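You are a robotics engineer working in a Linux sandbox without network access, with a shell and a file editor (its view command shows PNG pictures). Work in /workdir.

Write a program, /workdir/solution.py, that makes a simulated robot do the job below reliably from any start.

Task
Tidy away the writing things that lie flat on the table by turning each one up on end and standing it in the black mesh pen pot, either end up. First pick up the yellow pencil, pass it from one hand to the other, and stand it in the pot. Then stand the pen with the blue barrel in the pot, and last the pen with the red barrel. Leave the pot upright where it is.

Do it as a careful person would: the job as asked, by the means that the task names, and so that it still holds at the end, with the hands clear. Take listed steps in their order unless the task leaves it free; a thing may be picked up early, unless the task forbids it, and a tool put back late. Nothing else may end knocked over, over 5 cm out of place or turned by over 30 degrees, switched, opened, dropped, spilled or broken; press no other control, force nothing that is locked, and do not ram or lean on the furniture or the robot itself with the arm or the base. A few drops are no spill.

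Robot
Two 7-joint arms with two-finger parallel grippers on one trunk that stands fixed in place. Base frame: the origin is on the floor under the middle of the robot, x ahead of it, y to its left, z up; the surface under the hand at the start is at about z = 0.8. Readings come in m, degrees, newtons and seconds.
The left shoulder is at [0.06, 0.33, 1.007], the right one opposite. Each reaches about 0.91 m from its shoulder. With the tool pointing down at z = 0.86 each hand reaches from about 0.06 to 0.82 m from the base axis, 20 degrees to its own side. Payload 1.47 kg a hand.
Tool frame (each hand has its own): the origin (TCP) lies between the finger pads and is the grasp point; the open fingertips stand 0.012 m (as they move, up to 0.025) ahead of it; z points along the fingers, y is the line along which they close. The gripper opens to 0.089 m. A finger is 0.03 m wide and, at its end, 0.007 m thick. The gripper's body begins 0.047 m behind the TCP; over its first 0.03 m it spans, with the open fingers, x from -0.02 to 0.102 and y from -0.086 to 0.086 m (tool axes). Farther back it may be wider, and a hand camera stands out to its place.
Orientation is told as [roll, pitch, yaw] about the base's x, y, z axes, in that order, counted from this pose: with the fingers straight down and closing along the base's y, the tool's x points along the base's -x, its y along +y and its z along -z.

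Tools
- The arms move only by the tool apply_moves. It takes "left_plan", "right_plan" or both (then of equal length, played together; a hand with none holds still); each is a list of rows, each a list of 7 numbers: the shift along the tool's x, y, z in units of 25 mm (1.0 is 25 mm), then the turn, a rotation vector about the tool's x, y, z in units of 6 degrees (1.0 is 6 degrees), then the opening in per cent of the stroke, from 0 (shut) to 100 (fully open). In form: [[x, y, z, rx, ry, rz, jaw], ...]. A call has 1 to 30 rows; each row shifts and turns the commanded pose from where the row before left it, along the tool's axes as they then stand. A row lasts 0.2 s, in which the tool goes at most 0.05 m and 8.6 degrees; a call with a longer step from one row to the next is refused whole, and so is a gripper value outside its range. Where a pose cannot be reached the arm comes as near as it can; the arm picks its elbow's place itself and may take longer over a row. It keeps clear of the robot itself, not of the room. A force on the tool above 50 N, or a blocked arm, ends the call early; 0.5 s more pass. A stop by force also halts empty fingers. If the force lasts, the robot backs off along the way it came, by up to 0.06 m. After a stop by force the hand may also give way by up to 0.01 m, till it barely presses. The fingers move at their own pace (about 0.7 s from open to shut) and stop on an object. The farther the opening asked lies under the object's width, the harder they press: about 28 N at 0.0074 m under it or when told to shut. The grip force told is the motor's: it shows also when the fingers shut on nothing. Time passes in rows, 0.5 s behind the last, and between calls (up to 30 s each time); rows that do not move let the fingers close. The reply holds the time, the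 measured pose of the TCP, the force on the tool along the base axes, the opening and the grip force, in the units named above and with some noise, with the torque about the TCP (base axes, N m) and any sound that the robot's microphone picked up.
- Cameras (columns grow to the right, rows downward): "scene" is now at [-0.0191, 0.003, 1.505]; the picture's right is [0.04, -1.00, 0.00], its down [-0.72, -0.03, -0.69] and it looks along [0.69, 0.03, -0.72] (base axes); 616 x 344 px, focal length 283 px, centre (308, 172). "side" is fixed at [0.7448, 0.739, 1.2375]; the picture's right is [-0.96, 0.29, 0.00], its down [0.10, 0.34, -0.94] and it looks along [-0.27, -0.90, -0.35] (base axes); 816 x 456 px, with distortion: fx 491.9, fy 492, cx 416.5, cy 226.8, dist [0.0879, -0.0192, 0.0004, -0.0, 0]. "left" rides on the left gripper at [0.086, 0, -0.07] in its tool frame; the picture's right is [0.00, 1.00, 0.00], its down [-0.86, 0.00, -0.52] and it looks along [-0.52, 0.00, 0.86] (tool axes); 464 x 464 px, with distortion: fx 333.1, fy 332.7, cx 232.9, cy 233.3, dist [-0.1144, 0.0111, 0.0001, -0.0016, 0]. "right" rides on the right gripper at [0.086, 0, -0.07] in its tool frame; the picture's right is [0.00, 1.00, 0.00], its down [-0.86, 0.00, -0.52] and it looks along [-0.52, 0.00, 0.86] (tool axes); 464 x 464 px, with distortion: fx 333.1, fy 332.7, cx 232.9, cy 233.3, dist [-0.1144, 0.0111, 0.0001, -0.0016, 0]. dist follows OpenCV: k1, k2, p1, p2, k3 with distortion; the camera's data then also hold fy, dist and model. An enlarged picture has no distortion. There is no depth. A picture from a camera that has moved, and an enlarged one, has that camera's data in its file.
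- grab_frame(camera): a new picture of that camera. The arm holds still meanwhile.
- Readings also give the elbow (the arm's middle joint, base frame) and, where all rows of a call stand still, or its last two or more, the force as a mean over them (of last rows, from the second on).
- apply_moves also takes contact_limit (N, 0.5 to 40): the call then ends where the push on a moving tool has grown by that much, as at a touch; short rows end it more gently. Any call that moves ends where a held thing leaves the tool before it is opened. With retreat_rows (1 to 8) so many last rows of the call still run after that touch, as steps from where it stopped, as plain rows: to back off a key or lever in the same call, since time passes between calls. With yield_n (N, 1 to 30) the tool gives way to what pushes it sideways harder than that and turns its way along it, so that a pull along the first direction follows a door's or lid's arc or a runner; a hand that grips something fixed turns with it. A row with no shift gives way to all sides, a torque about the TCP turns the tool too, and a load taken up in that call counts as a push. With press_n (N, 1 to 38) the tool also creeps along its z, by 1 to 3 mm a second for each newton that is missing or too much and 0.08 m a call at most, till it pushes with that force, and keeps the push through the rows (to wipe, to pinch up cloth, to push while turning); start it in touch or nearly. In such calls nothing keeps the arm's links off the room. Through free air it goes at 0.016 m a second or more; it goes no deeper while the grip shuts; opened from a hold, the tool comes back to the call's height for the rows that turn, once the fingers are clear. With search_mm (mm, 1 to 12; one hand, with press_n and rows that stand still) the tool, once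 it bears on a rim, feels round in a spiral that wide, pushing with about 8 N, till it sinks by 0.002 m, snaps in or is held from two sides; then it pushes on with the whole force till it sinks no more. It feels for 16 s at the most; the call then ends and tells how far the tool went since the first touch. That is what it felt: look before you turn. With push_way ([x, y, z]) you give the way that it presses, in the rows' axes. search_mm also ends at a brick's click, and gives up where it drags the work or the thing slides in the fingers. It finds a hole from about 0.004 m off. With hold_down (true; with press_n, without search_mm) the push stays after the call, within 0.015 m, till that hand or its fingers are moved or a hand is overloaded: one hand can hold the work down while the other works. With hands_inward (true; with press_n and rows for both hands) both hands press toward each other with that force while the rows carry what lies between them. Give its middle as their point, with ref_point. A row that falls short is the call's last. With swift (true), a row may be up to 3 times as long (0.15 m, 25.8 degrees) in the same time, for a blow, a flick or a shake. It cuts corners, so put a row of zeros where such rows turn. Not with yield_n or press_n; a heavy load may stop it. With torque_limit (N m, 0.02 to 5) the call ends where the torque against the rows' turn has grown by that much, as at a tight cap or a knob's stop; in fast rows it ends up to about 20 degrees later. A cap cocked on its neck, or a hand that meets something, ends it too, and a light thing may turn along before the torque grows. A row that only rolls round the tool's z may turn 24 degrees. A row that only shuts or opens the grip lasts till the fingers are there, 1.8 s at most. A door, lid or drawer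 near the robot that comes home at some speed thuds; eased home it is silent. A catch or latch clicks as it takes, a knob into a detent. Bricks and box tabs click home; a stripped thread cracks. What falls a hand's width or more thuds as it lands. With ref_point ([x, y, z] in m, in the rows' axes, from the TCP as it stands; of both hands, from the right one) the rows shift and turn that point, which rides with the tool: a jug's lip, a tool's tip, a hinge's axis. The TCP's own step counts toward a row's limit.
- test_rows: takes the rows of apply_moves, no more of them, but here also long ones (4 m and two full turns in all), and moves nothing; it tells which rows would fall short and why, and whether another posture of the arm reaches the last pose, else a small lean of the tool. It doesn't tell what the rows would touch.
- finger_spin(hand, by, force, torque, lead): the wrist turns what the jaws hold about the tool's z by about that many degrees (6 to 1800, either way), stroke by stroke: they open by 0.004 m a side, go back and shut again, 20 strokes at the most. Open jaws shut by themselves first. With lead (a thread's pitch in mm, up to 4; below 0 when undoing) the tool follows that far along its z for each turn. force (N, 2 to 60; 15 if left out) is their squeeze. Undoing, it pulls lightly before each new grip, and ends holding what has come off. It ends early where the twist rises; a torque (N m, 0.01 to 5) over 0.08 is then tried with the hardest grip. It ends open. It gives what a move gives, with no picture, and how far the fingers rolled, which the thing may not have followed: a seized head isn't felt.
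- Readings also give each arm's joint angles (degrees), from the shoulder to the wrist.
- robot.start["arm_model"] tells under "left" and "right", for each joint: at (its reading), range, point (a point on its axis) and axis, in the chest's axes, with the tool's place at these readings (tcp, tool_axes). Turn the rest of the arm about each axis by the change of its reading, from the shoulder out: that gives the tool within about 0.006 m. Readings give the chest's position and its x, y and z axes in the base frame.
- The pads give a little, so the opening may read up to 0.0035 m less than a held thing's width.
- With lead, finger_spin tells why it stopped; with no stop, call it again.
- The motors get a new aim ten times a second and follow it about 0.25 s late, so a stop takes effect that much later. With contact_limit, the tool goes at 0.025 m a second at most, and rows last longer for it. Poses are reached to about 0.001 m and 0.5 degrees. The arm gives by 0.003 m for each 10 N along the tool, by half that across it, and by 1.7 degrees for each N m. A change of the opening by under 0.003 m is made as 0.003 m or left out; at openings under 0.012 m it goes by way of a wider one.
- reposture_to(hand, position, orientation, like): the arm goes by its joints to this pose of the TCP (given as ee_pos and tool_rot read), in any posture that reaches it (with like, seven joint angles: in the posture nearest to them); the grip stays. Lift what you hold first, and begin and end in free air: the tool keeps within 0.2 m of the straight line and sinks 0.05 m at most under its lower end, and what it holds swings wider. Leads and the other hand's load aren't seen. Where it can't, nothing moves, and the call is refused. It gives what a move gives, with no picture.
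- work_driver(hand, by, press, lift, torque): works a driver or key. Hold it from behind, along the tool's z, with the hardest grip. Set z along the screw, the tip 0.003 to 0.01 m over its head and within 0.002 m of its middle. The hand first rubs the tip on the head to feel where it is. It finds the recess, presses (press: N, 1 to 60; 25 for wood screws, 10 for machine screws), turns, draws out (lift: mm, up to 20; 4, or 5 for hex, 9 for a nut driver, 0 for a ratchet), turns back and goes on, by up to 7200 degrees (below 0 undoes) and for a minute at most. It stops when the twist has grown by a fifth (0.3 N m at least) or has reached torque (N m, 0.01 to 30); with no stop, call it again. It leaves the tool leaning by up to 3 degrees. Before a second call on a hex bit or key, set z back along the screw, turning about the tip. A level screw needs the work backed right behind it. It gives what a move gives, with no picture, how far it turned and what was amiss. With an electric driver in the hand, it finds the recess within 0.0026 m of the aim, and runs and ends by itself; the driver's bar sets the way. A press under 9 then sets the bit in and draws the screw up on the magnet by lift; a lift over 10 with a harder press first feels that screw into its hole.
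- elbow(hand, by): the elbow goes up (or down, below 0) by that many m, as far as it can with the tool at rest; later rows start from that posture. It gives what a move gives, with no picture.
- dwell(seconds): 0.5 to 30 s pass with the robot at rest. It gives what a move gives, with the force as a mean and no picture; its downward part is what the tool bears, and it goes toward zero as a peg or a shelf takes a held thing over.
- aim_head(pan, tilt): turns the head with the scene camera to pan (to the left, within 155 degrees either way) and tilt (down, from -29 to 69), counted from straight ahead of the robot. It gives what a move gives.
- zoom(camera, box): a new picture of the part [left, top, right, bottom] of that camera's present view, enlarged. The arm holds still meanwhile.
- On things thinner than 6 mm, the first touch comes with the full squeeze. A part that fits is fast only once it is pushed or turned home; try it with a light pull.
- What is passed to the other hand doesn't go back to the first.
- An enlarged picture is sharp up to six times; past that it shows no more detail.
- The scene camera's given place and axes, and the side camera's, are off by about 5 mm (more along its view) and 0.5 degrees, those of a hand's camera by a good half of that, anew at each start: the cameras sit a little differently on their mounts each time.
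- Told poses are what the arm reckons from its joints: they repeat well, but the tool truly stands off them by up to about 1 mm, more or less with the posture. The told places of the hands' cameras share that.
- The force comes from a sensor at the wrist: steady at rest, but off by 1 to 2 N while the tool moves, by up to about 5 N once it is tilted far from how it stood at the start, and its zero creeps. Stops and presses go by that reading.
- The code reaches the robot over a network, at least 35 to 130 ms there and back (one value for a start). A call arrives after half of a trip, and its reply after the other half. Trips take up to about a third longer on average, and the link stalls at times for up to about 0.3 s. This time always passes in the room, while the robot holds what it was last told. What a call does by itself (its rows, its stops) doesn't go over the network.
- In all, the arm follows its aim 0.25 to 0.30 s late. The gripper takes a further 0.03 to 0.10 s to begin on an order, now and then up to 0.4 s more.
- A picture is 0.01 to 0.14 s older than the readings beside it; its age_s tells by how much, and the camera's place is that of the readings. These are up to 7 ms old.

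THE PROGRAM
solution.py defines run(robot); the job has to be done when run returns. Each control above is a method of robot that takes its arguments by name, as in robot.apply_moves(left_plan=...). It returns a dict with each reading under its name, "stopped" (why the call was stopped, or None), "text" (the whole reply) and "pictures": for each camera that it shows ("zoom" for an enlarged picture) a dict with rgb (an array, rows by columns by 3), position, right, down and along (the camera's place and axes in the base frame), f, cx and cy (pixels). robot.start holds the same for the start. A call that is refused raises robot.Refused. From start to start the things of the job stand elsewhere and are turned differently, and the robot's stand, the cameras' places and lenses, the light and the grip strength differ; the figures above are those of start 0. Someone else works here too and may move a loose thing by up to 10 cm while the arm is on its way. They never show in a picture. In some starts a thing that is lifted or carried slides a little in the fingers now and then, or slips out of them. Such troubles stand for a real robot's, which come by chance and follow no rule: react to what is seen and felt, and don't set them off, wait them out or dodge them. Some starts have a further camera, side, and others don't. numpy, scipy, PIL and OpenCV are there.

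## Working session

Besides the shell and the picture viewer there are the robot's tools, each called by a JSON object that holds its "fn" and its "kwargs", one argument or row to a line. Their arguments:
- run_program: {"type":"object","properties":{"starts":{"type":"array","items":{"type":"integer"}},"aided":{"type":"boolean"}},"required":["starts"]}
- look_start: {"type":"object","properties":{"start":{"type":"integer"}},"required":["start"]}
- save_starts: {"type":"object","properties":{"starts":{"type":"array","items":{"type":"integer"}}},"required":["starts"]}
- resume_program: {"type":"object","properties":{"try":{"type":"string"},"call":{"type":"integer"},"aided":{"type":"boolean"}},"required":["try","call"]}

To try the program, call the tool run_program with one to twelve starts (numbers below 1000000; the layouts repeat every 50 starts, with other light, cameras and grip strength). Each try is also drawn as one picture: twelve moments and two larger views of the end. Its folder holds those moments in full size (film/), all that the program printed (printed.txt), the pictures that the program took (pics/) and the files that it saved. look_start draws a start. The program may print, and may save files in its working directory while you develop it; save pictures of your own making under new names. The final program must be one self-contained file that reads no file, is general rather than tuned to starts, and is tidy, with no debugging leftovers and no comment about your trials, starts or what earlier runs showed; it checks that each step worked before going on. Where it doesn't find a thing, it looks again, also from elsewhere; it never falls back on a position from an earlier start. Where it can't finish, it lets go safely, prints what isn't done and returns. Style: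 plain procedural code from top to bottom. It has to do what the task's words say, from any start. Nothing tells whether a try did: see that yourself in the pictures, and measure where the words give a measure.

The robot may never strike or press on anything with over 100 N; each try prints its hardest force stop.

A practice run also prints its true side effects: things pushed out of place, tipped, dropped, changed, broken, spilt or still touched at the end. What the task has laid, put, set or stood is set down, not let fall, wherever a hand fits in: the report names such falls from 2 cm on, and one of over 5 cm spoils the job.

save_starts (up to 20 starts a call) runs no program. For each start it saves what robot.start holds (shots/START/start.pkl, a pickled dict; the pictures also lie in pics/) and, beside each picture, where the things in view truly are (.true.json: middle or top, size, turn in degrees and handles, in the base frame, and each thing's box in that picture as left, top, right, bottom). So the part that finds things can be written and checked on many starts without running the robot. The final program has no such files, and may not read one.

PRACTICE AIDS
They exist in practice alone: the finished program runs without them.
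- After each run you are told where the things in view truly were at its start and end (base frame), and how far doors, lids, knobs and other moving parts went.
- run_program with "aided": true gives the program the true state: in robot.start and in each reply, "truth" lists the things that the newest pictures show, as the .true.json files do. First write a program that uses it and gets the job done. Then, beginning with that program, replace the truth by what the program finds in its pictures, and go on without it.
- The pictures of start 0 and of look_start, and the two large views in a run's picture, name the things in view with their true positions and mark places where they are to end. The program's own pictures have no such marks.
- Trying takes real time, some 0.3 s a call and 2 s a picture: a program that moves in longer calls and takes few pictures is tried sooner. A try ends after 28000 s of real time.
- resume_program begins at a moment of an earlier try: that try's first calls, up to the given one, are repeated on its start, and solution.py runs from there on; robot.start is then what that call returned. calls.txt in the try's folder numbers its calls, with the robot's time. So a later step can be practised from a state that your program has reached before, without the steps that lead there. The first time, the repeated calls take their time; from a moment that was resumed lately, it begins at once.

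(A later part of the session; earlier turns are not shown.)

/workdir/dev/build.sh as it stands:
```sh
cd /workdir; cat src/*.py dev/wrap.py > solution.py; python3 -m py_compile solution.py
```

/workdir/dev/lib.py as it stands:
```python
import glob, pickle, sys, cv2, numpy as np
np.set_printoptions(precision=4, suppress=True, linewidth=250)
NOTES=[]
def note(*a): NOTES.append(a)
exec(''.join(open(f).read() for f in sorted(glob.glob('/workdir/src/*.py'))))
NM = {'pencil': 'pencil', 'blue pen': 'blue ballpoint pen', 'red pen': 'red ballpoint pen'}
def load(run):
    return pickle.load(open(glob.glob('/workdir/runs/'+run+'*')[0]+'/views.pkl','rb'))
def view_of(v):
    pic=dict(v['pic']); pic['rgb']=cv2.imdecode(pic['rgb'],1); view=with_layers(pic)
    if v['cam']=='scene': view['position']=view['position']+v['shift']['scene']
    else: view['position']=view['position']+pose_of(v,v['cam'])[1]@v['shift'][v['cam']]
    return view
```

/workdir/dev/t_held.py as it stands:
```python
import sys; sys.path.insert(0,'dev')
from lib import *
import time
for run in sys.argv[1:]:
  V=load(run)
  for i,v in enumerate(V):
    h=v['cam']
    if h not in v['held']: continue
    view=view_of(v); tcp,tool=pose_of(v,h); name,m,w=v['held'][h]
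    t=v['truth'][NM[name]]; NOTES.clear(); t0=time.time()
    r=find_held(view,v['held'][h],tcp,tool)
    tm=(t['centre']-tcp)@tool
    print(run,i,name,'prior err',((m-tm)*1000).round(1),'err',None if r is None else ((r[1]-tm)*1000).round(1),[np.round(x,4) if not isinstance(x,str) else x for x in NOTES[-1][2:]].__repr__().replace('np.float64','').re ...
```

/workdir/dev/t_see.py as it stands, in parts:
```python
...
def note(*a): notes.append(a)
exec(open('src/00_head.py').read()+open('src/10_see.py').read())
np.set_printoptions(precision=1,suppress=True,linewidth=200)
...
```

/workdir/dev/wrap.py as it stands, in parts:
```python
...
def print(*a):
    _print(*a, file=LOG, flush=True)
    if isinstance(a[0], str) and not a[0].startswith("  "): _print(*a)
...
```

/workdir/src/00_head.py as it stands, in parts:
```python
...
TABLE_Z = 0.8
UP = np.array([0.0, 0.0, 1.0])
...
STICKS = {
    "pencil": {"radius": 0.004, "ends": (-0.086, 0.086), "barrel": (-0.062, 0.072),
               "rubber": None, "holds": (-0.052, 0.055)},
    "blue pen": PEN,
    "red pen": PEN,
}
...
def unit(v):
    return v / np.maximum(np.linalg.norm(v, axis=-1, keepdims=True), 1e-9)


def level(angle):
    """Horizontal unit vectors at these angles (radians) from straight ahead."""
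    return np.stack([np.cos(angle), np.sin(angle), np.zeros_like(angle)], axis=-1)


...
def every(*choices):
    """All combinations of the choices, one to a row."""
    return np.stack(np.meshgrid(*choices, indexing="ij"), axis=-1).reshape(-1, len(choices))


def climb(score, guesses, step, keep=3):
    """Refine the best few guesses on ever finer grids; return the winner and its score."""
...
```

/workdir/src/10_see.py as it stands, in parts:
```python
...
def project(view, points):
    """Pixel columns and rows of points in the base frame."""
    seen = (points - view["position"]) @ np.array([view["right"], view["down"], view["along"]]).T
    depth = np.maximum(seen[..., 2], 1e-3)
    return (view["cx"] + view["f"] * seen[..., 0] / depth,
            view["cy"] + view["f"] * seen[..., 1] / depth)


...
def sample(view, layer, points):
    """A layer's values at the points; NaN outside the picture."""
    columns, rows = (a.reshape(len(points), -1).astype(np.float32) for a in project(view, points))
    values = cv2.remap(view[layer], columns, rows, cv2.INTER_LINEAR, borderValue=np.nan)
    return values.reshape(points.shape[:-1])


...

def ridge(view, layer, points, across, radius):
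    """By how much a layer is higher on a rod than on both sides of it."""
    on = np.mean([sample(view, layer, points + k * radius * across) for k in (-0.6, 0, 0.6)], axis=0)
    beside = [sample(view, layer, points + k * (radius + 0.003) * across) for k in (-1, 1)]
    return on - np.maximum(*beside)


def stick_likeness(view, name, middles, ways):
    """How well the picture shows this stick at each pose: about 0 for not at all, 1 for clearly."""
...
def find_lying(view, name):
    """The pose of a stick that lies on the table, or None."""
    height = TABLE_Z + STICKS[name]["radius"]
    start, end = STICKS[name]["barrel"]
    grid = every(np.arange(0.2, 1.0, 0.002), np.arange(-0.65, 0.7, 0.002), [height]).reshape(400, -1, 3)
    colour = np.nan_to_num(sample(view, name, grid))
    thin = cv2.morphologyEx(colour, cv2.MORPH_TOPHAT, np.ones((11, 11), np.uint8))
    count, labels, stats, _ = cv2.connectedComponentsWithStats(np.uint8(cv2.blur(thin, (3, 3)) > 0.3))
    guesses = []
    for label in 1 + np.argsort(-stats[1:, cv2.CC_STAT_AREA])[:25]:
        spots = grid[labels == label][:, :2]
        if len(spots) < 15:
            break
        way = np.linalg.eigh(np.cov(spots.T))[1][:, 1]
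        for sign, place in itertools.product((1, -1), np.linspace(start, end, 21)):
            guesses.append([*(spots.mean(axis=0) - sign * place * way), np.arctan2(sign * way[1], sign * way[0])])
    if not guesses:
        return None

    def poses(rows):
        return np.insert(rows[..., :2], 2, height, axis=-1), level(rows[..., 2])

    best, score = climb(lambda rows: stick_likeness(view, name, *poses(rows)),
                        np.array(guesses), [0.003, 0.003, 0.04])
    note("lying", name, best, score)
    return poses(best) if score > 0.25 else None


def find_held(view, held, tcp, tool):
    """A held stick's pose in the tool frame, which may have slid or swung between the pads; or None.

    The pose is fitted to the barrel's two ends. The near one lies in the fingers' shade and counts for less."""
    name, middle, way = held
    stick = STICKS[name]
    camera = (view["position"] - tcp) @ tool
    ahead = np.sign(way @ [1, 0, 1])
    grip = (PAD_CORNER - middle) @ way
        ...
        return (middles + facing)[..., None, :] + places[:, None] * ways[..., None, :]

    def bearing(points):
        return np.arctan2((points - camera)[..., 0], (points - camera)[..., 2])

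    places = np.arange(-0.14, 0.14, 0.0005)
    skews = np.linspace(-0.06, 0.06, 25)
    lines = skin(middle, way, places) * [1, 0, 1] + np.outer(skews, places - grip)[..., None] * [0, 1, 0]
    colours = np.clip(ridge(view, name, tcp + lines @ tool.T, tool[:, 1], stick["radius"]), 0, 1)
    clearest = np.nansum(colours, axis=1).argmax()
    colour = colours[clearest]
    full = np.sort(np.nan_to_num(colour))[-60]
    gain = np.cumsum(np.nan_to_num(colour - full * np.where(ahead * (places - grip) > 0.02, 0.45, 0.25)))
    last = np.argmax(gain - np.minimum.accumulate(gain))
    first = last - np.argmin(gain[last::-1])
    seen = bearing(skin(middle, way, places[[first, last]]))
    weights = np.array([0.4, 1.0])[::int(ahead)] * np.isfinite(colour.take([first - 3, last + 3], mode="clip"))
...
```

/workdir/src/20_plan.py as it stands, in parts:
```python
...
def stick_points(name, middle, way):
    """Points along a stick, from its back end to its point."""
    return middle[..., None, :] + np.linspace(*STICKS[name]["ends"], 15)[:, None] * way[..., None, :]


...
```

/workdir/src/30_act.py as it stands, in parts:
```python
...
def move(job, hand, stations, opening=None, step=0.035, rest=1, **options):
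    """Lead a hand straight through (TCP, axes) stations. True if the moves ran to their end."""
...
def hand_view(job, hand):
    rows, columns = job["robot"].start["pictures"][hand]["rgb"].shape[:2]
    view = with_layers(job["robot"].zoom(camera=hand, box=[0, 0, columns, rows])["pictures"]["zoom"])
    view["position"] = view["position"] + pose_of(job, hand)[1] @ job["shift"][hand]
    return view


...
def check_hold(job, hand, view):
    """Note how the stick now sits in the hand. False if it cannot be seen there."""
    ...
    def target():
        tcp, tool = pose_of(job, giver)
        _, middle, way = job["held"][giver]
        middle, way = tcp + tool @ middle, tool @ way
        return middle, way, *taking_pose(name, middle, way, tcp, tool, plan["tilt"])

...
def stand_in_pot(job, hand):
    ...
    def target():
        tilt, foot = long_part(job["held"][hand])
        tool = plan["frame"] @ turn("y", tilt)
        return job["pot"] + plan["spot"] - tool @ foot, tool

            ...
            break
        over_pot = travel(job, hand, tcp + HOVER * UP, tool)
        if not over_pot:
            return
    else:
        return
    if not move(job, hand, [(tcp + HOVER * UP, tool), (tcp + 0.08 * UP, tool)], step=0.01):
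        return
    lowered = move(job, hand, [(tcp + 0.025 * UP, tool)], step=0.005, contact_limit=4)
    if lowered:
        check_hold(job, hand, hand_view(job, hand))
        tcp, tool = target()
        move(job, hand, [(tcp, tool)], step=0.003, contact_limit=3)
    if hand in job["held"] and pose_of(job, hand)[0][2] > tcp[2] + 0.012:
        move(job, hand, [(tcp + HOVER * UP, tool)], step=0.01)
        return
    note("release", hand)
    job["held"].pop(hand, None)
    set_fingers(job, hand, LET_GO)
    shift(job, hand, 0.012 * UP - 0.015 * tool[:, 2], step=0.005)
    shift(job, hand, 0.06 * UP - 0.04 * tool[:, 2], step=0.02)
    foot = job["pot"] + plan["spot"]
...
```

View /workdir/dev/g.png

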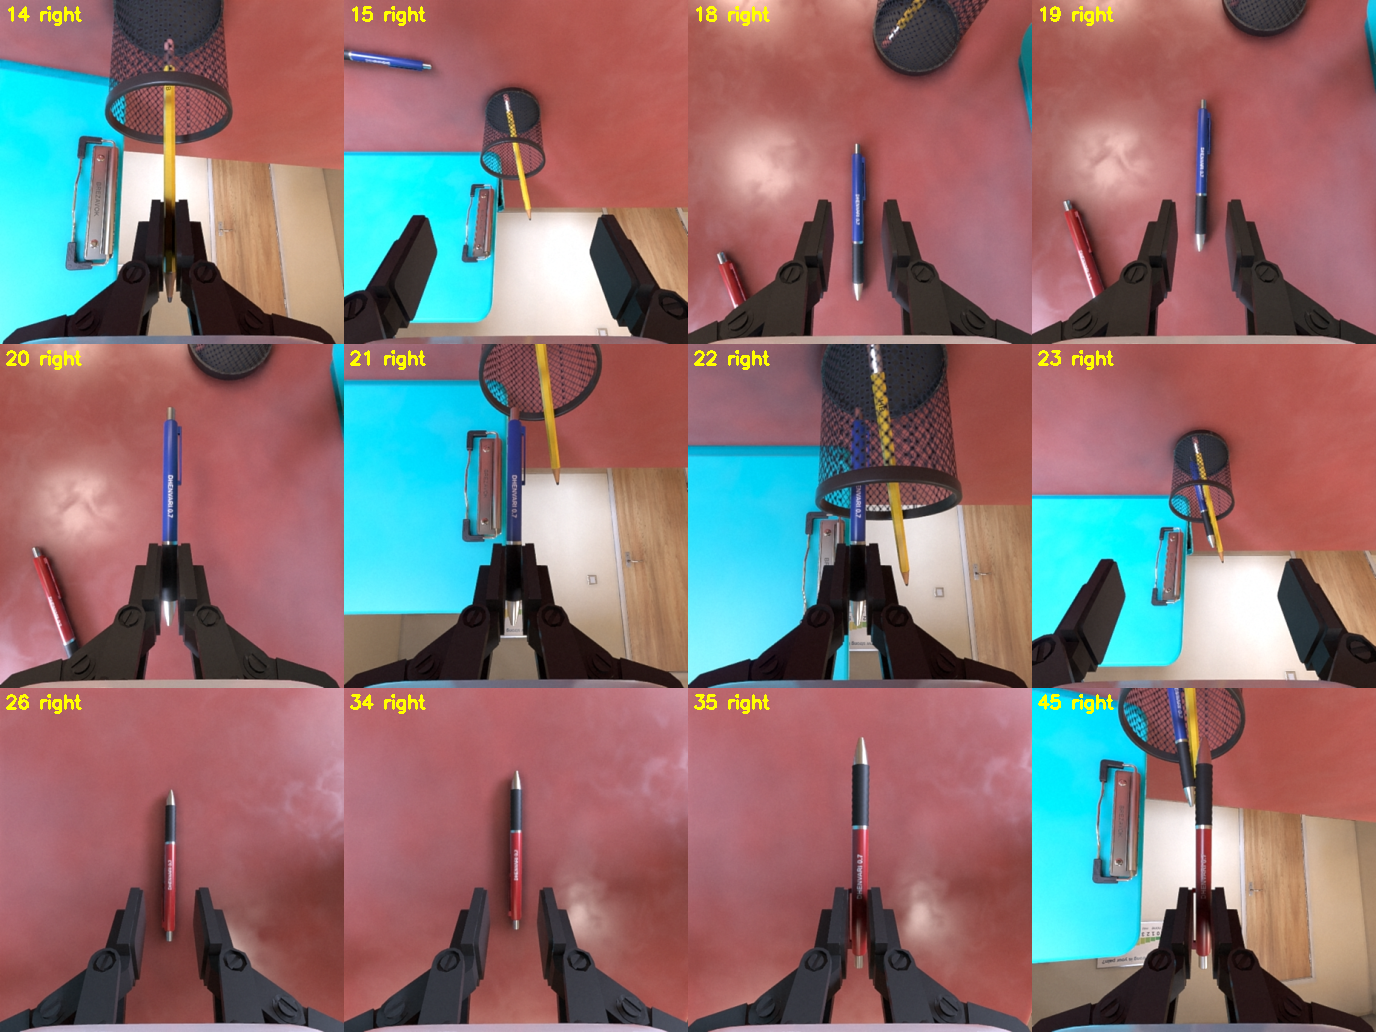

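```bash
cd /workdir && cat > dev/t_layer.py <<'EOF'
import sys; sys.path.insert(0,'dev')
from lib import *
# strips of lying sticks at their true poses: rgb | colour layer | black layer
name=sys.argv[1]; ims=[]
for run in sys.argv[2:]:
  run,*ids=run.split(':'); V=load(run)
  for i,v in enumerate(V):
    t=v['truth'].get(NM[name])
    if ids and str(i) not in ids: continue
    if not t or t['centre'][2]>0.81: continue
    view=view_of(v); w=level(np.radians(np.float64(t['yaw']))); m=np.array(t['centre'])
    s=np.arange(-0.09,0.09,0.0005); a=np.arange(-0.014,0.014,0.0005)
    pts=m+s[None,:,None]*w+a[:,None,None]*unit(np.cross(w,m-view['position']))
    lay=sample(view,name,pts)
    if np.isnan(lay).mean()>0.1: continue
    c,r=project(view,pts); im=cv2.remap(view['rgb'],c.astype('f4'),r.astype('f4'),cv2.INTER_LINEAR)
    g=lambda l:np.repeat((np.clip(np.nan_to_num(l),0,1)*255).astype('u1')[...,None],3,2)
    bl=sample(view,'black',pts)
    NOTES.clear(); find_lying(view,name)
    im=np.hstack([im,g((lay+0.2)/1.5),g(bl-np.nanmedian(bl)+0.2)]).copy(); cv2.putText(im,f"{run[-3:]}:{i} {v['cam'][0]} {NOTES[-1][3] if NOTES else 0:.2f}",(2,12),0,0.45,(255,255,0),1)
    ims.append(im)
cv2.imwrite('dev/g.png',np.vstack(ims[:24])[...,::-1])
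EOF
python3 dev/t_layer.py "red pen" 007_start0:5:8:17:26:33:34:42:43 007_start1
```

```text
(no output)
```

View /workdir/dev/g.png

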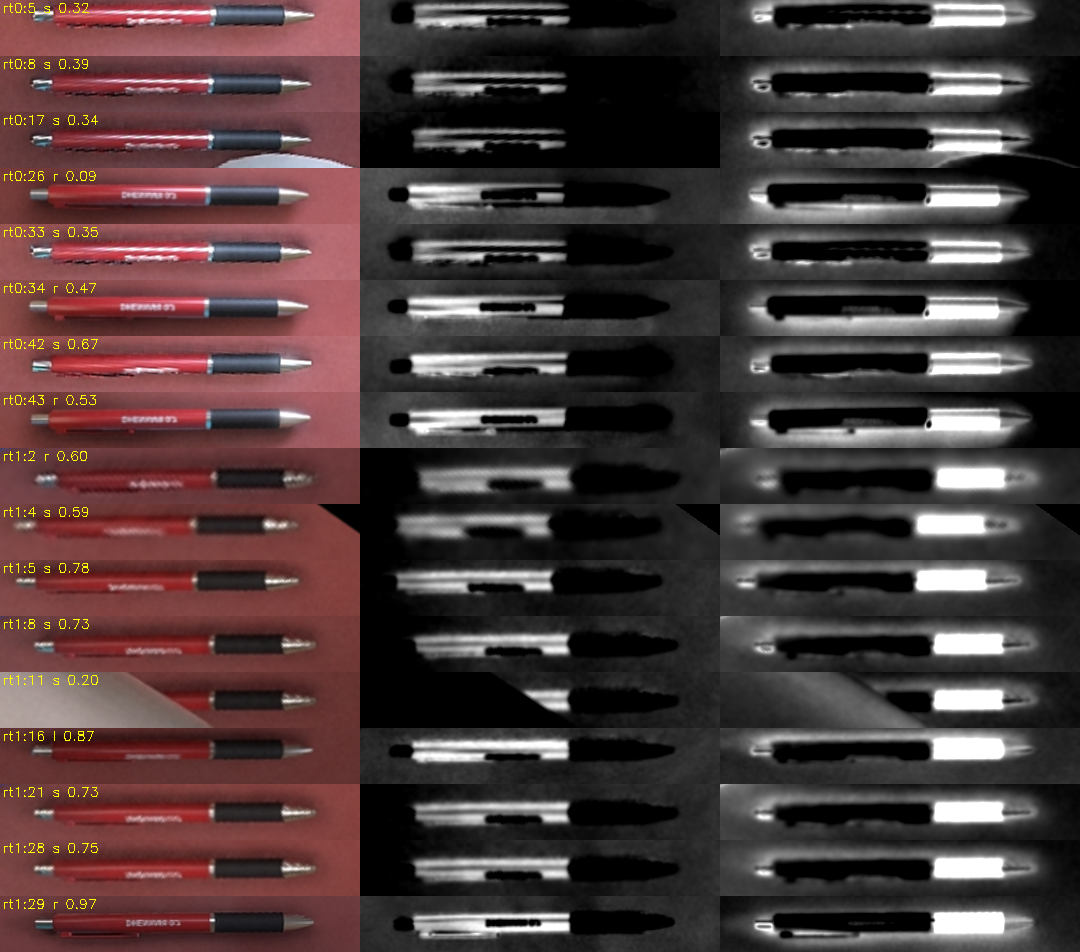

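```bash
cd /workdir && python3 - <<'EOF'
s=open('src/10_see.py').read()
a=s.index('def ridge'); b=s.index('def find_held')
new='''def ridge(view, layer, points, across, radius, floor=-np.inf):
    """By how much a layer is higher on a rod, highlights and lettering apart, than on both sides of it."""
    def at(offsets):
        return np.max([sample(view, layer, points + offset * across) for offset in offsets], axis=0)

    half = radius * np.array([0.25, 0.6])
    return (at(half) + at(-half)) / 2 - np.maximum(at([radius + 0.003, -radius - 0.003]), floor)


def stretch_seen(view, name, part, middles, ways):
    """How well the picture shows a stick's barrel or rubber at each pose: from about 0 to 1."""
    radius, (start, end) = STICKS[name]["radius"], STICKS[name][part]
    across = unit(np.cross(ways, middles - view["position"]))[:, None]
    skin = middles[:, None] + 0.8 * radius * np.cross(ways[:, None], across)
    gaps = np.array([0.001, 0.0025, 0.005])
    places = np.concatenate([np.linspace(start + 0.002, end - 0.002, 12),
                             start + gaps, end - gaps, start - gaps, end + gaps])
    weights = np.repeat([0.75 / 12, 0.25 / 6, -0.25 / 6], [12, 6, 6])
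    seen = ridge(view, name if part == "barrel" else "black", skin + places[:, None] * ways[:, None], across, radius + 0.0007)
    return np.tanh(1.5 * np.maximum(np.nan_to_num(seen), 0)) @ weights


def find_lying(view, name):
    """The pose of a stick that lies on the table, or None."""
    height = TABLE_Z + STICKS[name]["radius"]
    grid = every(np.arange(0.2, 1.0, 0.002), np.arange(-0.65, 0.7, 0.002), [height]).reshape(400, -1, 3)
    colour = cv2.morphologyEx(np.nan_to_num(sample(view, name, grid)), cv2.MORPH_CLOSE, np.ones((3, 3)))
    thin = cv2.morphologyEx(colour, cv2.MORPH_TOPHAT, np.ones((11, 11)))
    _, labels, stats, _ = cv2.connectedComponentsWithStats(np.uint8(cv2.blur(thin, (3, 3)) > 0.3))
    guesses = []
    for label in 1 + np.argsort(-stats[1:, cv2.CC_STAT_AREA])[:25]:
        spots = grid[labels == label][:, :2]
        if len(spots) < 15:
            break
        way = np.linalg.eigh(np.cov(spots.T))[1][:, 1]
        for sign, place in itertools.product((1, -1), np.linspace(*STICKS[name]["barrel"], 21)):
            guesses.append([*(spots.mean(axis=0) - sign * place * way), np.arctan2(sign * way[1], sign * way[0])])
    if not guesses:
        return None

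    def poses(rows):
        return np.insert(rows[..., :2], 2, height, axis=-1), level(rows[..., 2])

    def score(rows):
        middles, ways = poses(rows)
        barrel = stretch_seen(view, name, "barrel", middles, ways)
        if "rubber" in STICKS[name]:
            rubber = stretch_seen(view, name, "rubber", middles, ways)
            return 0.6 * np.minimum(barrel, rubber) + 0.2 * (barrel + rubber)
        ferrule, cone = (sample(view, "redness", middles + STICKS[name][part] * ways + 0.003 * UP) for part in ("ferrule", "cone"))
        return barrel * (1 + np.clip(np.nan_to_num(cone - ferrule), -0.1, 0.1))

    best, value = climb(score, np.array(guesses), [0.003, 0.003, 0.04])
    note("lying", name, best, value)
    return poses(best) if value > 0.45 else None


'''
s=s[:a]+new+s[b:]
s=s.replace('tool[:, 1], stick["radius"]), 0, 1)','tool[:, 1], stick["radius"], floor=0), 0, 1)')
s=s.replace('stick_likeness(view, name, *poses(rows))','stretch_seen(view, name, "barrel", *poses(rows))')
open('src/10_see.py','w').write(s)
s=open('src/00_head.py').read()
s=s.replace('"rubber": None, "holds"','"ferrule": -0.069, "cone": 0.076, "holds"')
open('src/00_head.py','w').write(s)
s=open('src/30_act.py').read()
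s=s.replace('''    lowered = move(job, hand, [(tcp + 0.025 * UP, tool)], step=0.005, contact_limit=4)
    if lowered:
        check_hold(job, hand, hand_view(job, hand))
        tcp, tool = target()
        move(job, hand, [(tcp, tool)], step=0.003, contact_limit=3)
''','''    if move(job, hand, [(tcp + 0.02 * UP, tool)], step=0.005, contact_limit=4):
        move(job, hand, [(tcp, tool)], step=0.0015, contact_limit=2)
''')
open('src/30_act.py','w').write(s)
EOF
cat > dev/t_lying.py <<'EOF'
import sys; sys.path.insert(0,'dev')
from lib import *
from multiprocessing import Pool
def one(d):
  run=d.split('/')[-1]; V=load(run); out=[]
  for i,v in enumerate(V):
    if not any(w in v['who'] for w in ('locate','pick_up')): continue
    view=view_of(v)
    for name in STICKS:
      t=v['truth'].get(NM[name]); NOTES.clear(); r=find_lying(view,name)
      val=NOTES[-1][3] if NOTES else 0; e=None; inview=False
      if t and t['centre'][2]<0.81:
        w=level(np.radians(np.float64(t['yaw']))); inview=NM[name] in v['seen'] and np.isfinite(sample(view,name,stick_points(name,np.array(t['centre']),w))).all()
        if NOTES:
          b=NOTES[-1][2]; dd=(b[:2]-t['centre'][:2])*1000; e=np.array([dd@w[:2],dd@[-w[1],w[0]],(np.degrees(b[2])-t['yaw']+180)%360-180]).round(1)
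      ok=e is not None and abs(e[0])<7 and abs(e[1])<5 and abs(e[2])<4
      out.append((run,i,v['cam'],name,round(float(val),2),e,ok,inview,r is not None))
  return out
if __name__=='__main__':
  ds=[d for p in sys.argv[1:] for d in sorted(glob.glob('runs/'+p+'*'))]
  R=[x for o in Pool(2).map(one,ds) for x in o]
  for name in STICKS:
    for cam in ('scene','hand'):
      g=[x for x in R if x[3]==name and x[6] and x[7] and (x[2]=='scene')==(cam=='scene')]
      if g: print(name,cam,len(g),'score pct',np.percentile([x[4] for x in g],[0,10,50]).round(2),'abs err 50/95',np.percentile(np.abs([x[5] for x in g]),[50,95],axis=0).round(1).tolist())
  for x in R:
    if (not x[6] and x[4]>0.35) or (x[7] and not x[8] and x[2]!='scene'): print(*x)
EOF
python3 dev/t_lying.py 007; python3 dev/t_held.py 007_start0 007_start1 | cut -c1-200
```

```text
pencil scene 1 score pct [0.9 0.9 0.9] abs err 50/95 [[0.3, 0.8, 0.9], [0.3, 0.8, 0.9]]
pencil hand 2 score pct [0.93 0.93 0.94] abs err 50/95 [[1.6, 0.4, 0.6], [2.0, 0.6, 0.6]]
blue pen scene 3 score pct [0.78 0.78 0.79] abs err 50/95 [[3.6, 0.4, 0.6], [3.6, 0.9, 1.0]]
blue pen hand 3 score pct [0.83 0.83 0.85] abs err 50/95 [[1.0, 0.7, 1.7], [1.1, 0.9, 2.5]]
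red pen scene 8 score pct [0.7  0.74 0.8 ] abs err 50/95 [[1.4, 1.1, 0.6], [2.0, 2.0, 1.0]]
red pen hand 2 score pct [0.76 0.78 0.84] abs err 50/95 [[1.6, 1.0, 0.6], [2.2, 1.2, 0.9]]
007_start0 17 scene pencil 0.86 None False False True
007_start0 19 right red pen 0.45 [-36.4   1.    9.4] False False True
007_start0 25 scene pencil 0.86 None False False True
007_start0 25 scene blue pen 0.59 None False False True
007_start0 26 right red pen 0.3 [-2.9 -6.8 14.4] False True False
007_start0 33 scene pencil 0.83 None False False True
007_start0 33 scene blue pen 0.59 None False False True
007_start0 36 scene pencil 0.84 None False False True
007_start0 36 scene blue pen 0.58 None False False True
007_start0 37 scene pencil 0.83 None False False True
007_start0 37 scene blue pen 0.58 None False False True
007_start0 42 scene pencil 0.83 None False False True
007_start0 42 scene blue pen 0.59 None False False True
007_start0 43 right red pen 0.29 [-49.4   0.3 176.8] False True False
007_start1 10 right pencil 0.68 [  -6.8   -0.7 -178.4] False False True
007_start1 12 scene pencil 0.47 [  6.9  -0.9 176.6] False False True
007_start1 21 scene pencil 0.82 None False False True
007_start1 22 left pencil 0.5 None False False True
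007_start1 28 scene pencil 0.82 None False False True
007_start1 28 scene blue pen 0.59 None False False True
007_start0 10 pencil prior err [-1.  -0.4 -2. ] err [-0.9 -0.7 -2.2] ['full', np.float32(1.0), 'ends', ([0.    , 0.0005]), 'swing', (0.25), 'slide', (0.0), 'skew', (-0.005)] 0.01
007_start0 11 pencil prior err [-1.4 -1.  -1.4] err [-1.3 -0.5 -1.6] ['full', np.float32(1.0), 'ends', ([0.    , 0.0005]), 'swing', (0.25), 'slide', (0.0), 'skew', (0.0)] 0.01
007_start0 12 pencil prior err [ 1.8 -0.6  1. ] err [ 0.3 -1.8 -0.4] ['full', np.float32(1.0), 'ends', ([0.002 , 0.0025]), 'swing', (0.0), 'slide', (0.002), 'skew', (0.015)] 0.01
007_start0 13 pencil prior err [ 1.  -0.2 -1.1] err [ 1.   0.4 -1.1] ['full', np.float32(1.0), 'ends', ([0.   , 0.001]), 'swing', (0.0), 'slide', (0.0), 'skew', (-0.005)] 0.01
007_start0 14 pencil prior err [ 0.8  0.5 -1.7] err [-5.9  0.2  4. ] ['full', np.float32(1.0), 'ends', ([0.0155, 0.    ]), 'swing', (-9.75), 'slide', (0.0), 'skew', (0.005)] 0.01
007_start0 20 blue pen prior err [ 0.3 -1.7 -0. ] err [ 0.2 -1.9  0.2] ['full', np.float32(0.9945), 'ends', ([ 0.0005, -0.0005]), 'swing', (-0.5), 'slide', (0.0), 'skew', (0.005)] 0.01
007_start0 21 blue pen prior err [ 1.9 -0.9  1. ] err [ 1.7 -1.1  1.3] ['full', np.float32(1.0), 'ends', ([0.0005, 0.    ]), 'swing', (-0.5), 'slide', (0.0), 'skew', (0.005)] 0.01
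007_start0 22 blue pen prior err [ 0.1 -0.8 -0.3] err [ 1.1 -0.6  0.1] ['full', np.float32(0.9894), 'ends', ([-0.0015, -0.001 ]), 'swing', (0.5), 'slide', (-0.001), 'skew', (-0.005)] 0.01
007_start0 35 red pen prior err [-1.2 -0.6 -1.2] err [-2.1  1.5 -1.7] ['full', np.float32(0.8627), 'ends', ([ 0.0005, -0.001 ]), 'swing', (0.0), 'slide', (-0.001), 'skew', (0.05)] 0.01
007_start0 44 red pen prior err [-1.1  0.6 -1.3] err [-1.6  2.1 -1.6] ['full', np.float32(0.9334), 'ends', ([ 0.    , -0.0005]), 'swing', (0.0), 'slide', (-0.0005), 'skew', (0.035)] 0.01
007_start0 45 red pen prior err [-1.6  0.8 -0.8] err [-1.6  0.8 -0.8] ['full', np.float32(0.6161), 'ends', ([0.0015, 0.    ]), 'swing', (0.0), 'slide', (0.0), 'skew', (0.025)] 0.01
007_start0 46 red pen prior err [-1.3  1.6 -1.8] err [-10.8   0.7  -6.2] ['full', np.float32(0.6077), 'ends', ([ 0.0205, -0.0105]), 'swing', (0.0), 'slide', (-0.0105), 'skew', (0.02)] 0.01
007_start1 14 pencil prior err [-0.8 -0.6 -0.9] err [-0.7 -0.1 -1.1] ['full', np.float32(1.0), 'ends', ([-0.001 ,  0.0005]), 'swing', (0.25), 'slide', (0.0), 'skew', (0.01)] 0.01
007_start1 15 pencil prior err [-1.8 -0.9 -0.8] err [-1.8 -0.4 -0.8] ['full', np.float32(1.0), 'ends', ([-0.001,  0.   ]), 'swing', (0.0), 'slide', (0.0), 'skew', (0.015)] 0.01
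007_start1 16 pencil prior err [1.5 0.5 2. ] err [-1.3  0.6 -0.9] ['full', np.float32(1.0), 'ends', ([0.004 , 0.0115]), 'swing', (0.0), 'slide', (0.004), 'skew', (0.015)] 0.01
007_start1 17 pencil prior err [-0.3 -0.4 -1.1] err [ 0.  -0.1 -1.5] ['full', np.float32(1.0), 'ends', ([-0.001 ,  0.0025]), 'swing', (0.5), 'slide', (0.0), 'skew', (0.0)] 0.01
007_start1 18 pencil prior err [-0.1  0.7 -1.4] err [ 0.6  0.2 -1.3] ['full', np.float32(1.0), 'ends', ([-0.0015, -0.0005]), 'swing', (0.5), 'slide', (-0.0005), 'skew', (0.01)] 0.01
007_start1 23 blue pen prior err [-1.3  0.6 -2.1] err [-1.6  0.1 -2.5] ['full', np.float32(0.9179), 'ends', ([ 0.0005, -0.0005]), 'swing', (0.0), 'slide', (-0.0005), 'skew', (-0.01)] 0.01
007_start1 24 blue pen prior err [-0.9  0.7 -0.8] err [-1.3  0.7 -1.2] ['full', np.float32(1.0), 'ends', ([ 0.    , -0.0005]), 'swing', (0.0), 'slide', (-0.0005), 'skew', (-0.01)] 0.01
007_start1 25 blue pen prior err [-0.6 -0.1 -1.7] err [-0.6  0.5 -1.7] ['full', np.float32(1.0), 'ends', ([0.0005, 0.    ]), 'swing', (0.0), 'slide', (0.0), 'skew', (-0.005)] 0.01
007_start1 30 red pen prior err [-1.5 -0.2 -0.8] err [-1.1 -0.2 -0.6] ['full', np.float32(1.0), 'ends', ([-0.0005, -0.001 ]), 'swing', (0.0), 'slide', (-0.0005), 'skew', (0.0)] 0.01
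007_start1 31 red pen prior err [ 0.5 -1.3 -0.1] err [ 0.9 -1.7  0.1] ['full', np.float32(1.0), 'ends', ([-0.0005, -0.001 ]), 'swing', (0.0), 'slide', (-0.0005), 'skew', (0.01)] 0.01
007_start1 32 red pen prior err [ 0.  -1.2  0.2] err [ 0.8 -0.8  0.8] ['full', np.float32(1.0), 'ends', ([-0.001, -0.001]), 'swing', (0.0), 'slide', (-0.001), 'skew', (-0.005)] 0.01
007_start1 33 red pen prior err [ 0.6 -1.1 -0.4] err [ 0.6 -1.5 -0.4] ['full', np.float32(1.0), 'ends', ([ 0.    , -0.0005]), 'swing', (0.0), 'slide', (0.0), 'skew', (0.005)] 0.01
007_start1 34 red pen prior err [ 1.4 -1.3  0.6] err [ 1.4 -0.9  0.5] ['full', np.float32(1.0), 'ends', ([ 0.    , -0.0005]), 'swing', (0.0), 'slide', (0.0), 'skew', (-0.015)] 0.01
```

```bash
cd /workdir && python3 - <<'EOF'
s=open('src/10_see.py').read()
a=s.index('def find_lying'); b=s.index('    if not guesses:')
new='''def find_lying(view, name):
    """The pose of a stick that lies on the table, or None."""
    height = TABLE_Z + STICKS[name]["radius"]
    start, end = STICKS[name]["barrel"]
    cell = 0.0025
    xs, ys = np.arange(0.2, 1.0, cell), np.arange(-0.65, 0.7, cell)
    grid = every(xs, ys, [height]).reshape(len(xs), len(ys), 3)
    colour = np.clip(np.nan_to_num(sample(view, name, grid)), 0, 1)
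    thin = cv2.morphologyEx(cv2.blur(colour, (3, 3)), cv2.MORPH_TOPHAT, np.ones((11, 11)))
    guesses = []
    for angle in np.radians(np.arange(0, 180, 5)):
        half = np.int32(np.round((end - start) / 2 / cell * level(angle)[1::-1]))
        bar = cv2.line(np.zeros((61, 61), np.float32), 30 - half, 30 + half, 1.0)
        along = cv2.filter2D(thin, -1, bar / bar.sum())
        for spot in grid[(along > 0.25) & (along == cv2.dilate(along, np.ones((21, 21))))]:
            guesses += [[*(spot - (start + end) / 2 * level(way))[:2], way] for way in (angle, angle + np.pi)]
'''
s=s[:a]+new+s[b:]
s=s.replace("np.array(guesses), [0.003, 0.003, 0.04])","np.array(guesses), [0.004, 0.004, 0.04], keep=5)")
open('src/10_see.py','w').write(s)
EOF
sed -i "s/    for name in STICKS:\n      t=v/XX/" dev/t_lying.py; python3 - <<'EOF'
s=open('/workdir/dev/t_lying.py').read()
s=s.replace("      t=v['truth'].get(NM[name]); NOTES","      if name in v['standing']: continue\n      t=v['truth'].get(NM[name]); NOTES")
open('/workdir/dev/t_lying.py','w').write(s)
EOF
time python3 dev/t_lying.py 007; bash dev/build.sh
```

```text
pencil scene 1 score pct [0.9 0.9 0.9] abs err 50/95 [[0.3, 0.6, 0.9], [0.3, 0.6, 0.9]]
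pencil hand 2 score pct [0.94 0.94 0.94] abs err 50/95 [[1.4, 0.1, 1.6], [1.9, 0.1, 2.3]]
blue pen scene 3 score pct [0.78 0.78 0.79] abs err 50/95 [[3.4, 0.5, 0.8], [3.7, 1.5, 1.2]]
blue pen hand 3 score pct [0.83 0.83 0.85] abs err 50/95 [[1.0, 0.7, 1.7], [1.0, 0.9, 2.5]]
red pen scene 7 score pct [0.75 0.75 0.83] abs err 50/95 [[1.5, 1.1, 0.6], [2.1, 1.9, 1.0]]
red pen hand 4 score pct [0.56 0.62 0.78] abs err 50/95 [[1.6, 0.7, 0.5], [2.8, 1.1, 0.8]]
007_start1 10 right pencil 0.68 [ -6.5  -0.3 179.6] False False True
real	0m8.448s
user	0m14.653s
sys	0m0.164s
```

```bash
cd /workdir && python3 - <<'EOF'
s=open('src/10_see.py').read()
s=s.replace('''    return (at(half) + at(-half)) / 2 - np.maximum(at([radius + 0.003, -radius - 0.003]), floor)
''','''    beside = np.mean([at([radius + gap, -radius - gap]) for gap in (0.0005, 0.003)], axis=0)
    return (at(half) + at(-half)) / 2 - np.maximum(beside, floor)
''')
open('src/10_see.py','w').write(s)
EOF
python3 dev/t_lying.py 007;  python3 dev/t_held.py 007_start0 | cut -c1-200; bash dev/build.sh
cat > dev/brief.py <<'EOF'
import sys,glob,re
# short account of each try
for d in [d for p in sys.argv[1:] for d in sorted(glob.glob('runs/'+p+'*'))]:
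    out=[]; 
    for l in open(d+'/log.txt'):
        l=l.rstrip()
        if m:=re.match(r'  # pick (.*?) (left|right) (\w+) (\S+) (.*)',l): s=f"{m[1][0].upper()}:{m[3]}{m[2][0].upper()}{float(m[4]):.0f}"
        elif m:=re.match(r'  # pass (\S+)',l): s=f"pass{float(m[1]):.0f}"
        elif m:=re.match(r'  # stand (\S+)',l): s=f"st{float(m[1]):.0f}"
        elif m:=re.match(r'  # release .*z \[(\S+),',l): s=f"rel{(float(m[1])-.8)*1000:.0f}"
        elif m:=re.match(r'  # hold .* mid \[(.*?)\].*TRUE mid \[(.*?)\]',l):
            e=max(abs(float(a)-float(b)) for a,b in zip(m[1].split(),m[2].split())); s=f"HOLDERR{e:.0f}" if e>4 else None
        elif m:=re.match(r'  # held .*swing (\S+) slide (\S+)',l): s=f"SLID({m[1]},{float(m[2])*1000:.0f})" if abs(float(m[1]))>3 or abs(float(m[2]))>0.004 else None
        elif l.startswith('  ! moved'): s='MOVED:'+l.split()[2]+l.split()[3][:3]
        elif m:=re.match(r'(\d+) \S+ [lr] \d+ (\S+).*',l):
            s=None
            if 'lay_down>set_f' in l: s='LAY'
            elif 'stopped' in l and 'feel_down' not in l: s=f"STOP{m[1]}:{m[2]}:"+l.split('):')[-1].strip()[:30]
            elif "[('" in l: s=m[1]+l[l.index("[('"):][:80]
            elif 'table_views>close' in l: s='search'
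        elif re.match(r'\d+ zoom|  #',l): s=None
        else: s='|'+l[:200]
        if s: out.append(s)
    print(d[5:],' '.join(out))
EOF
```

```text
pencil scene 1 score pct [0.89 0.89 0.89] abs err 50/95 [[0.3, 0.5, 0.7], [0.3, 0.5, 0.7]]
pencil hand 2 score pct [0.92 0.92 0.92] abs err 50/95 [[1.5, 0.3, 0.6], [2.0, 0.6, 0.9]]
blue pen scene 3 score pct [0.71 0.71 0.72] abs err 50/95 [[3.5, 1.7, 0.4], [3.5, 1.8, 0.4]]
blue pen hand 3 score pct [0.78 0.78 0.78] abs err 50/95 [[1.1, 1.8, 1.7], [1.1, 2.0, 2.3]]
red pen scene 7 score pct [0.71 0.71 0.8 ] abs err 50/95 [[1.4, 0.9, 0.7], [2.0, 1.0, 1.9]]
red pen hand 4 score pct [0.58 0.62 0.75] abs err 50/95 [[1.7, 0.9, 0.3], [2.6, 1.4, 0.6]]
007_start1 10 right pencil 0.68 [ -6.5  -0.5 179.6] False False True
007_start0 10 pencil prior err [-1.  -0.4 -2. ] err [-0.9 -0.9 -2.2] ['full', np.float32(0.9925), 'ends', ([0.    , 0.0005]), 'swing', (0.25), 'slide', (0.0), 'skew', (-0.01)] 0.01
007_start0 11 pencil prior err [-1.4 -1.  -1.4] err [-1.3 -0.7 -1.6] ['full', np.float32(0.9863), 'ends', ([0.    , 0.0005]), 'swing', (0.25), 'slide', (0.0), 'skew', (-0.005)] 0.01
007_start0 12 pencil prior err [ 1.8 -0.6  1. ] err [ 0.4 -1.6 -0.4] ['full', np.float32(0.9592), 'ends', ([0.002 , 0.0025]), 'swing', (0.0), 'slide', (0.002), 'skew', (0.01)] 0.01
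007_start0 13 pencil prior err [ 1.  -0.2 -1.1] err [ 1.  -0.2 -1.1] ['full', np.float32(0.9639), 'ends', ([0.    , 0.0005]), 'swing', (0.0), 'slide', (0.0), 'skew', (0.005)] 0.01
007_start0 14 pencil prior err [ 0.8  0.5 -1.7] err [-5.9 -0.   4. ] ['full', np.float32(0.9934), 'ends', ([0.0155, 0.    ]), 'swing', (-9.75), 'slide', (0.0), 'skew', (0.01)] 0.01
007_start0 20 blue pen prior err [ 0.3 -1.7 -0. ] err [ 0.2 -1.9  0.2] ['full', np.float32(0.9942), 'ends', ([ 0.0005, -0.0005]), 'swing', (-0.5), 'slide', (0.0), 'skew', (0.005)] 0.01
007_start0 21 blue pen prior err [ 1.9 -0.9  1. ] err [ 1.7 -1.1  1.3] ['full', np.float32(0.9614), 'ends', ([0.0005, 0.    ]), 'swing', (-0.5), 'slide', (0.0), 'skew', (0.005)] 0.01
007_start0 22 blue pen prior err [ 0.1 -0.8 -0.3] err [ 1.1 -0.8  0.1] ['full', np.float32(0.9281), 'ends', ([-0.0015, -0.001 ]), 'swing', (0.5), 'slide', (-0.001), 'skew', (0.0)] 0.01
007_start0 35 red pen prior err [-1.2 -0.6 -1.2] err [-2.1  1.5 -1.7] ['full', np.float32(0.7809), 'ends', ([ 0.0005, -0.001 ]), 'swing', (0.0), 'slide', (-0.001), 'skew', (0.05)] 0.01
007_start0 44 red pen prior err [-1.1  0.6 -1.3] err [-1.6  2.1 -1.6] ['full', np.float32(0.9148), 'ends', ([ 0.    , -0.0005]), 'swing', (0.0), 'slide', (-0.0005), 'skew', (0.035)] 0.01
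007_start0 45 red pen prior err [-1.6  0.8 -0.8] err [-1.6  0.8 -0.8] ['full', np.float32(0.6161), 'ends', ([0.0015, 0.    ]), 'swing', (0.0), 'slide', (0.0), 'skew', (0.025)] 0.01
007_start0 46 red pen prior err [-1.3  1.6 -1.8] err [-10.8   0.9  -6.2] ['full', np.float32(0.5835), 'ends', ([ 0.022 , -0.0105]), 'swing', (0.0), 'slide', (-0.0105), 'skew', (0.025)] 0.01
```

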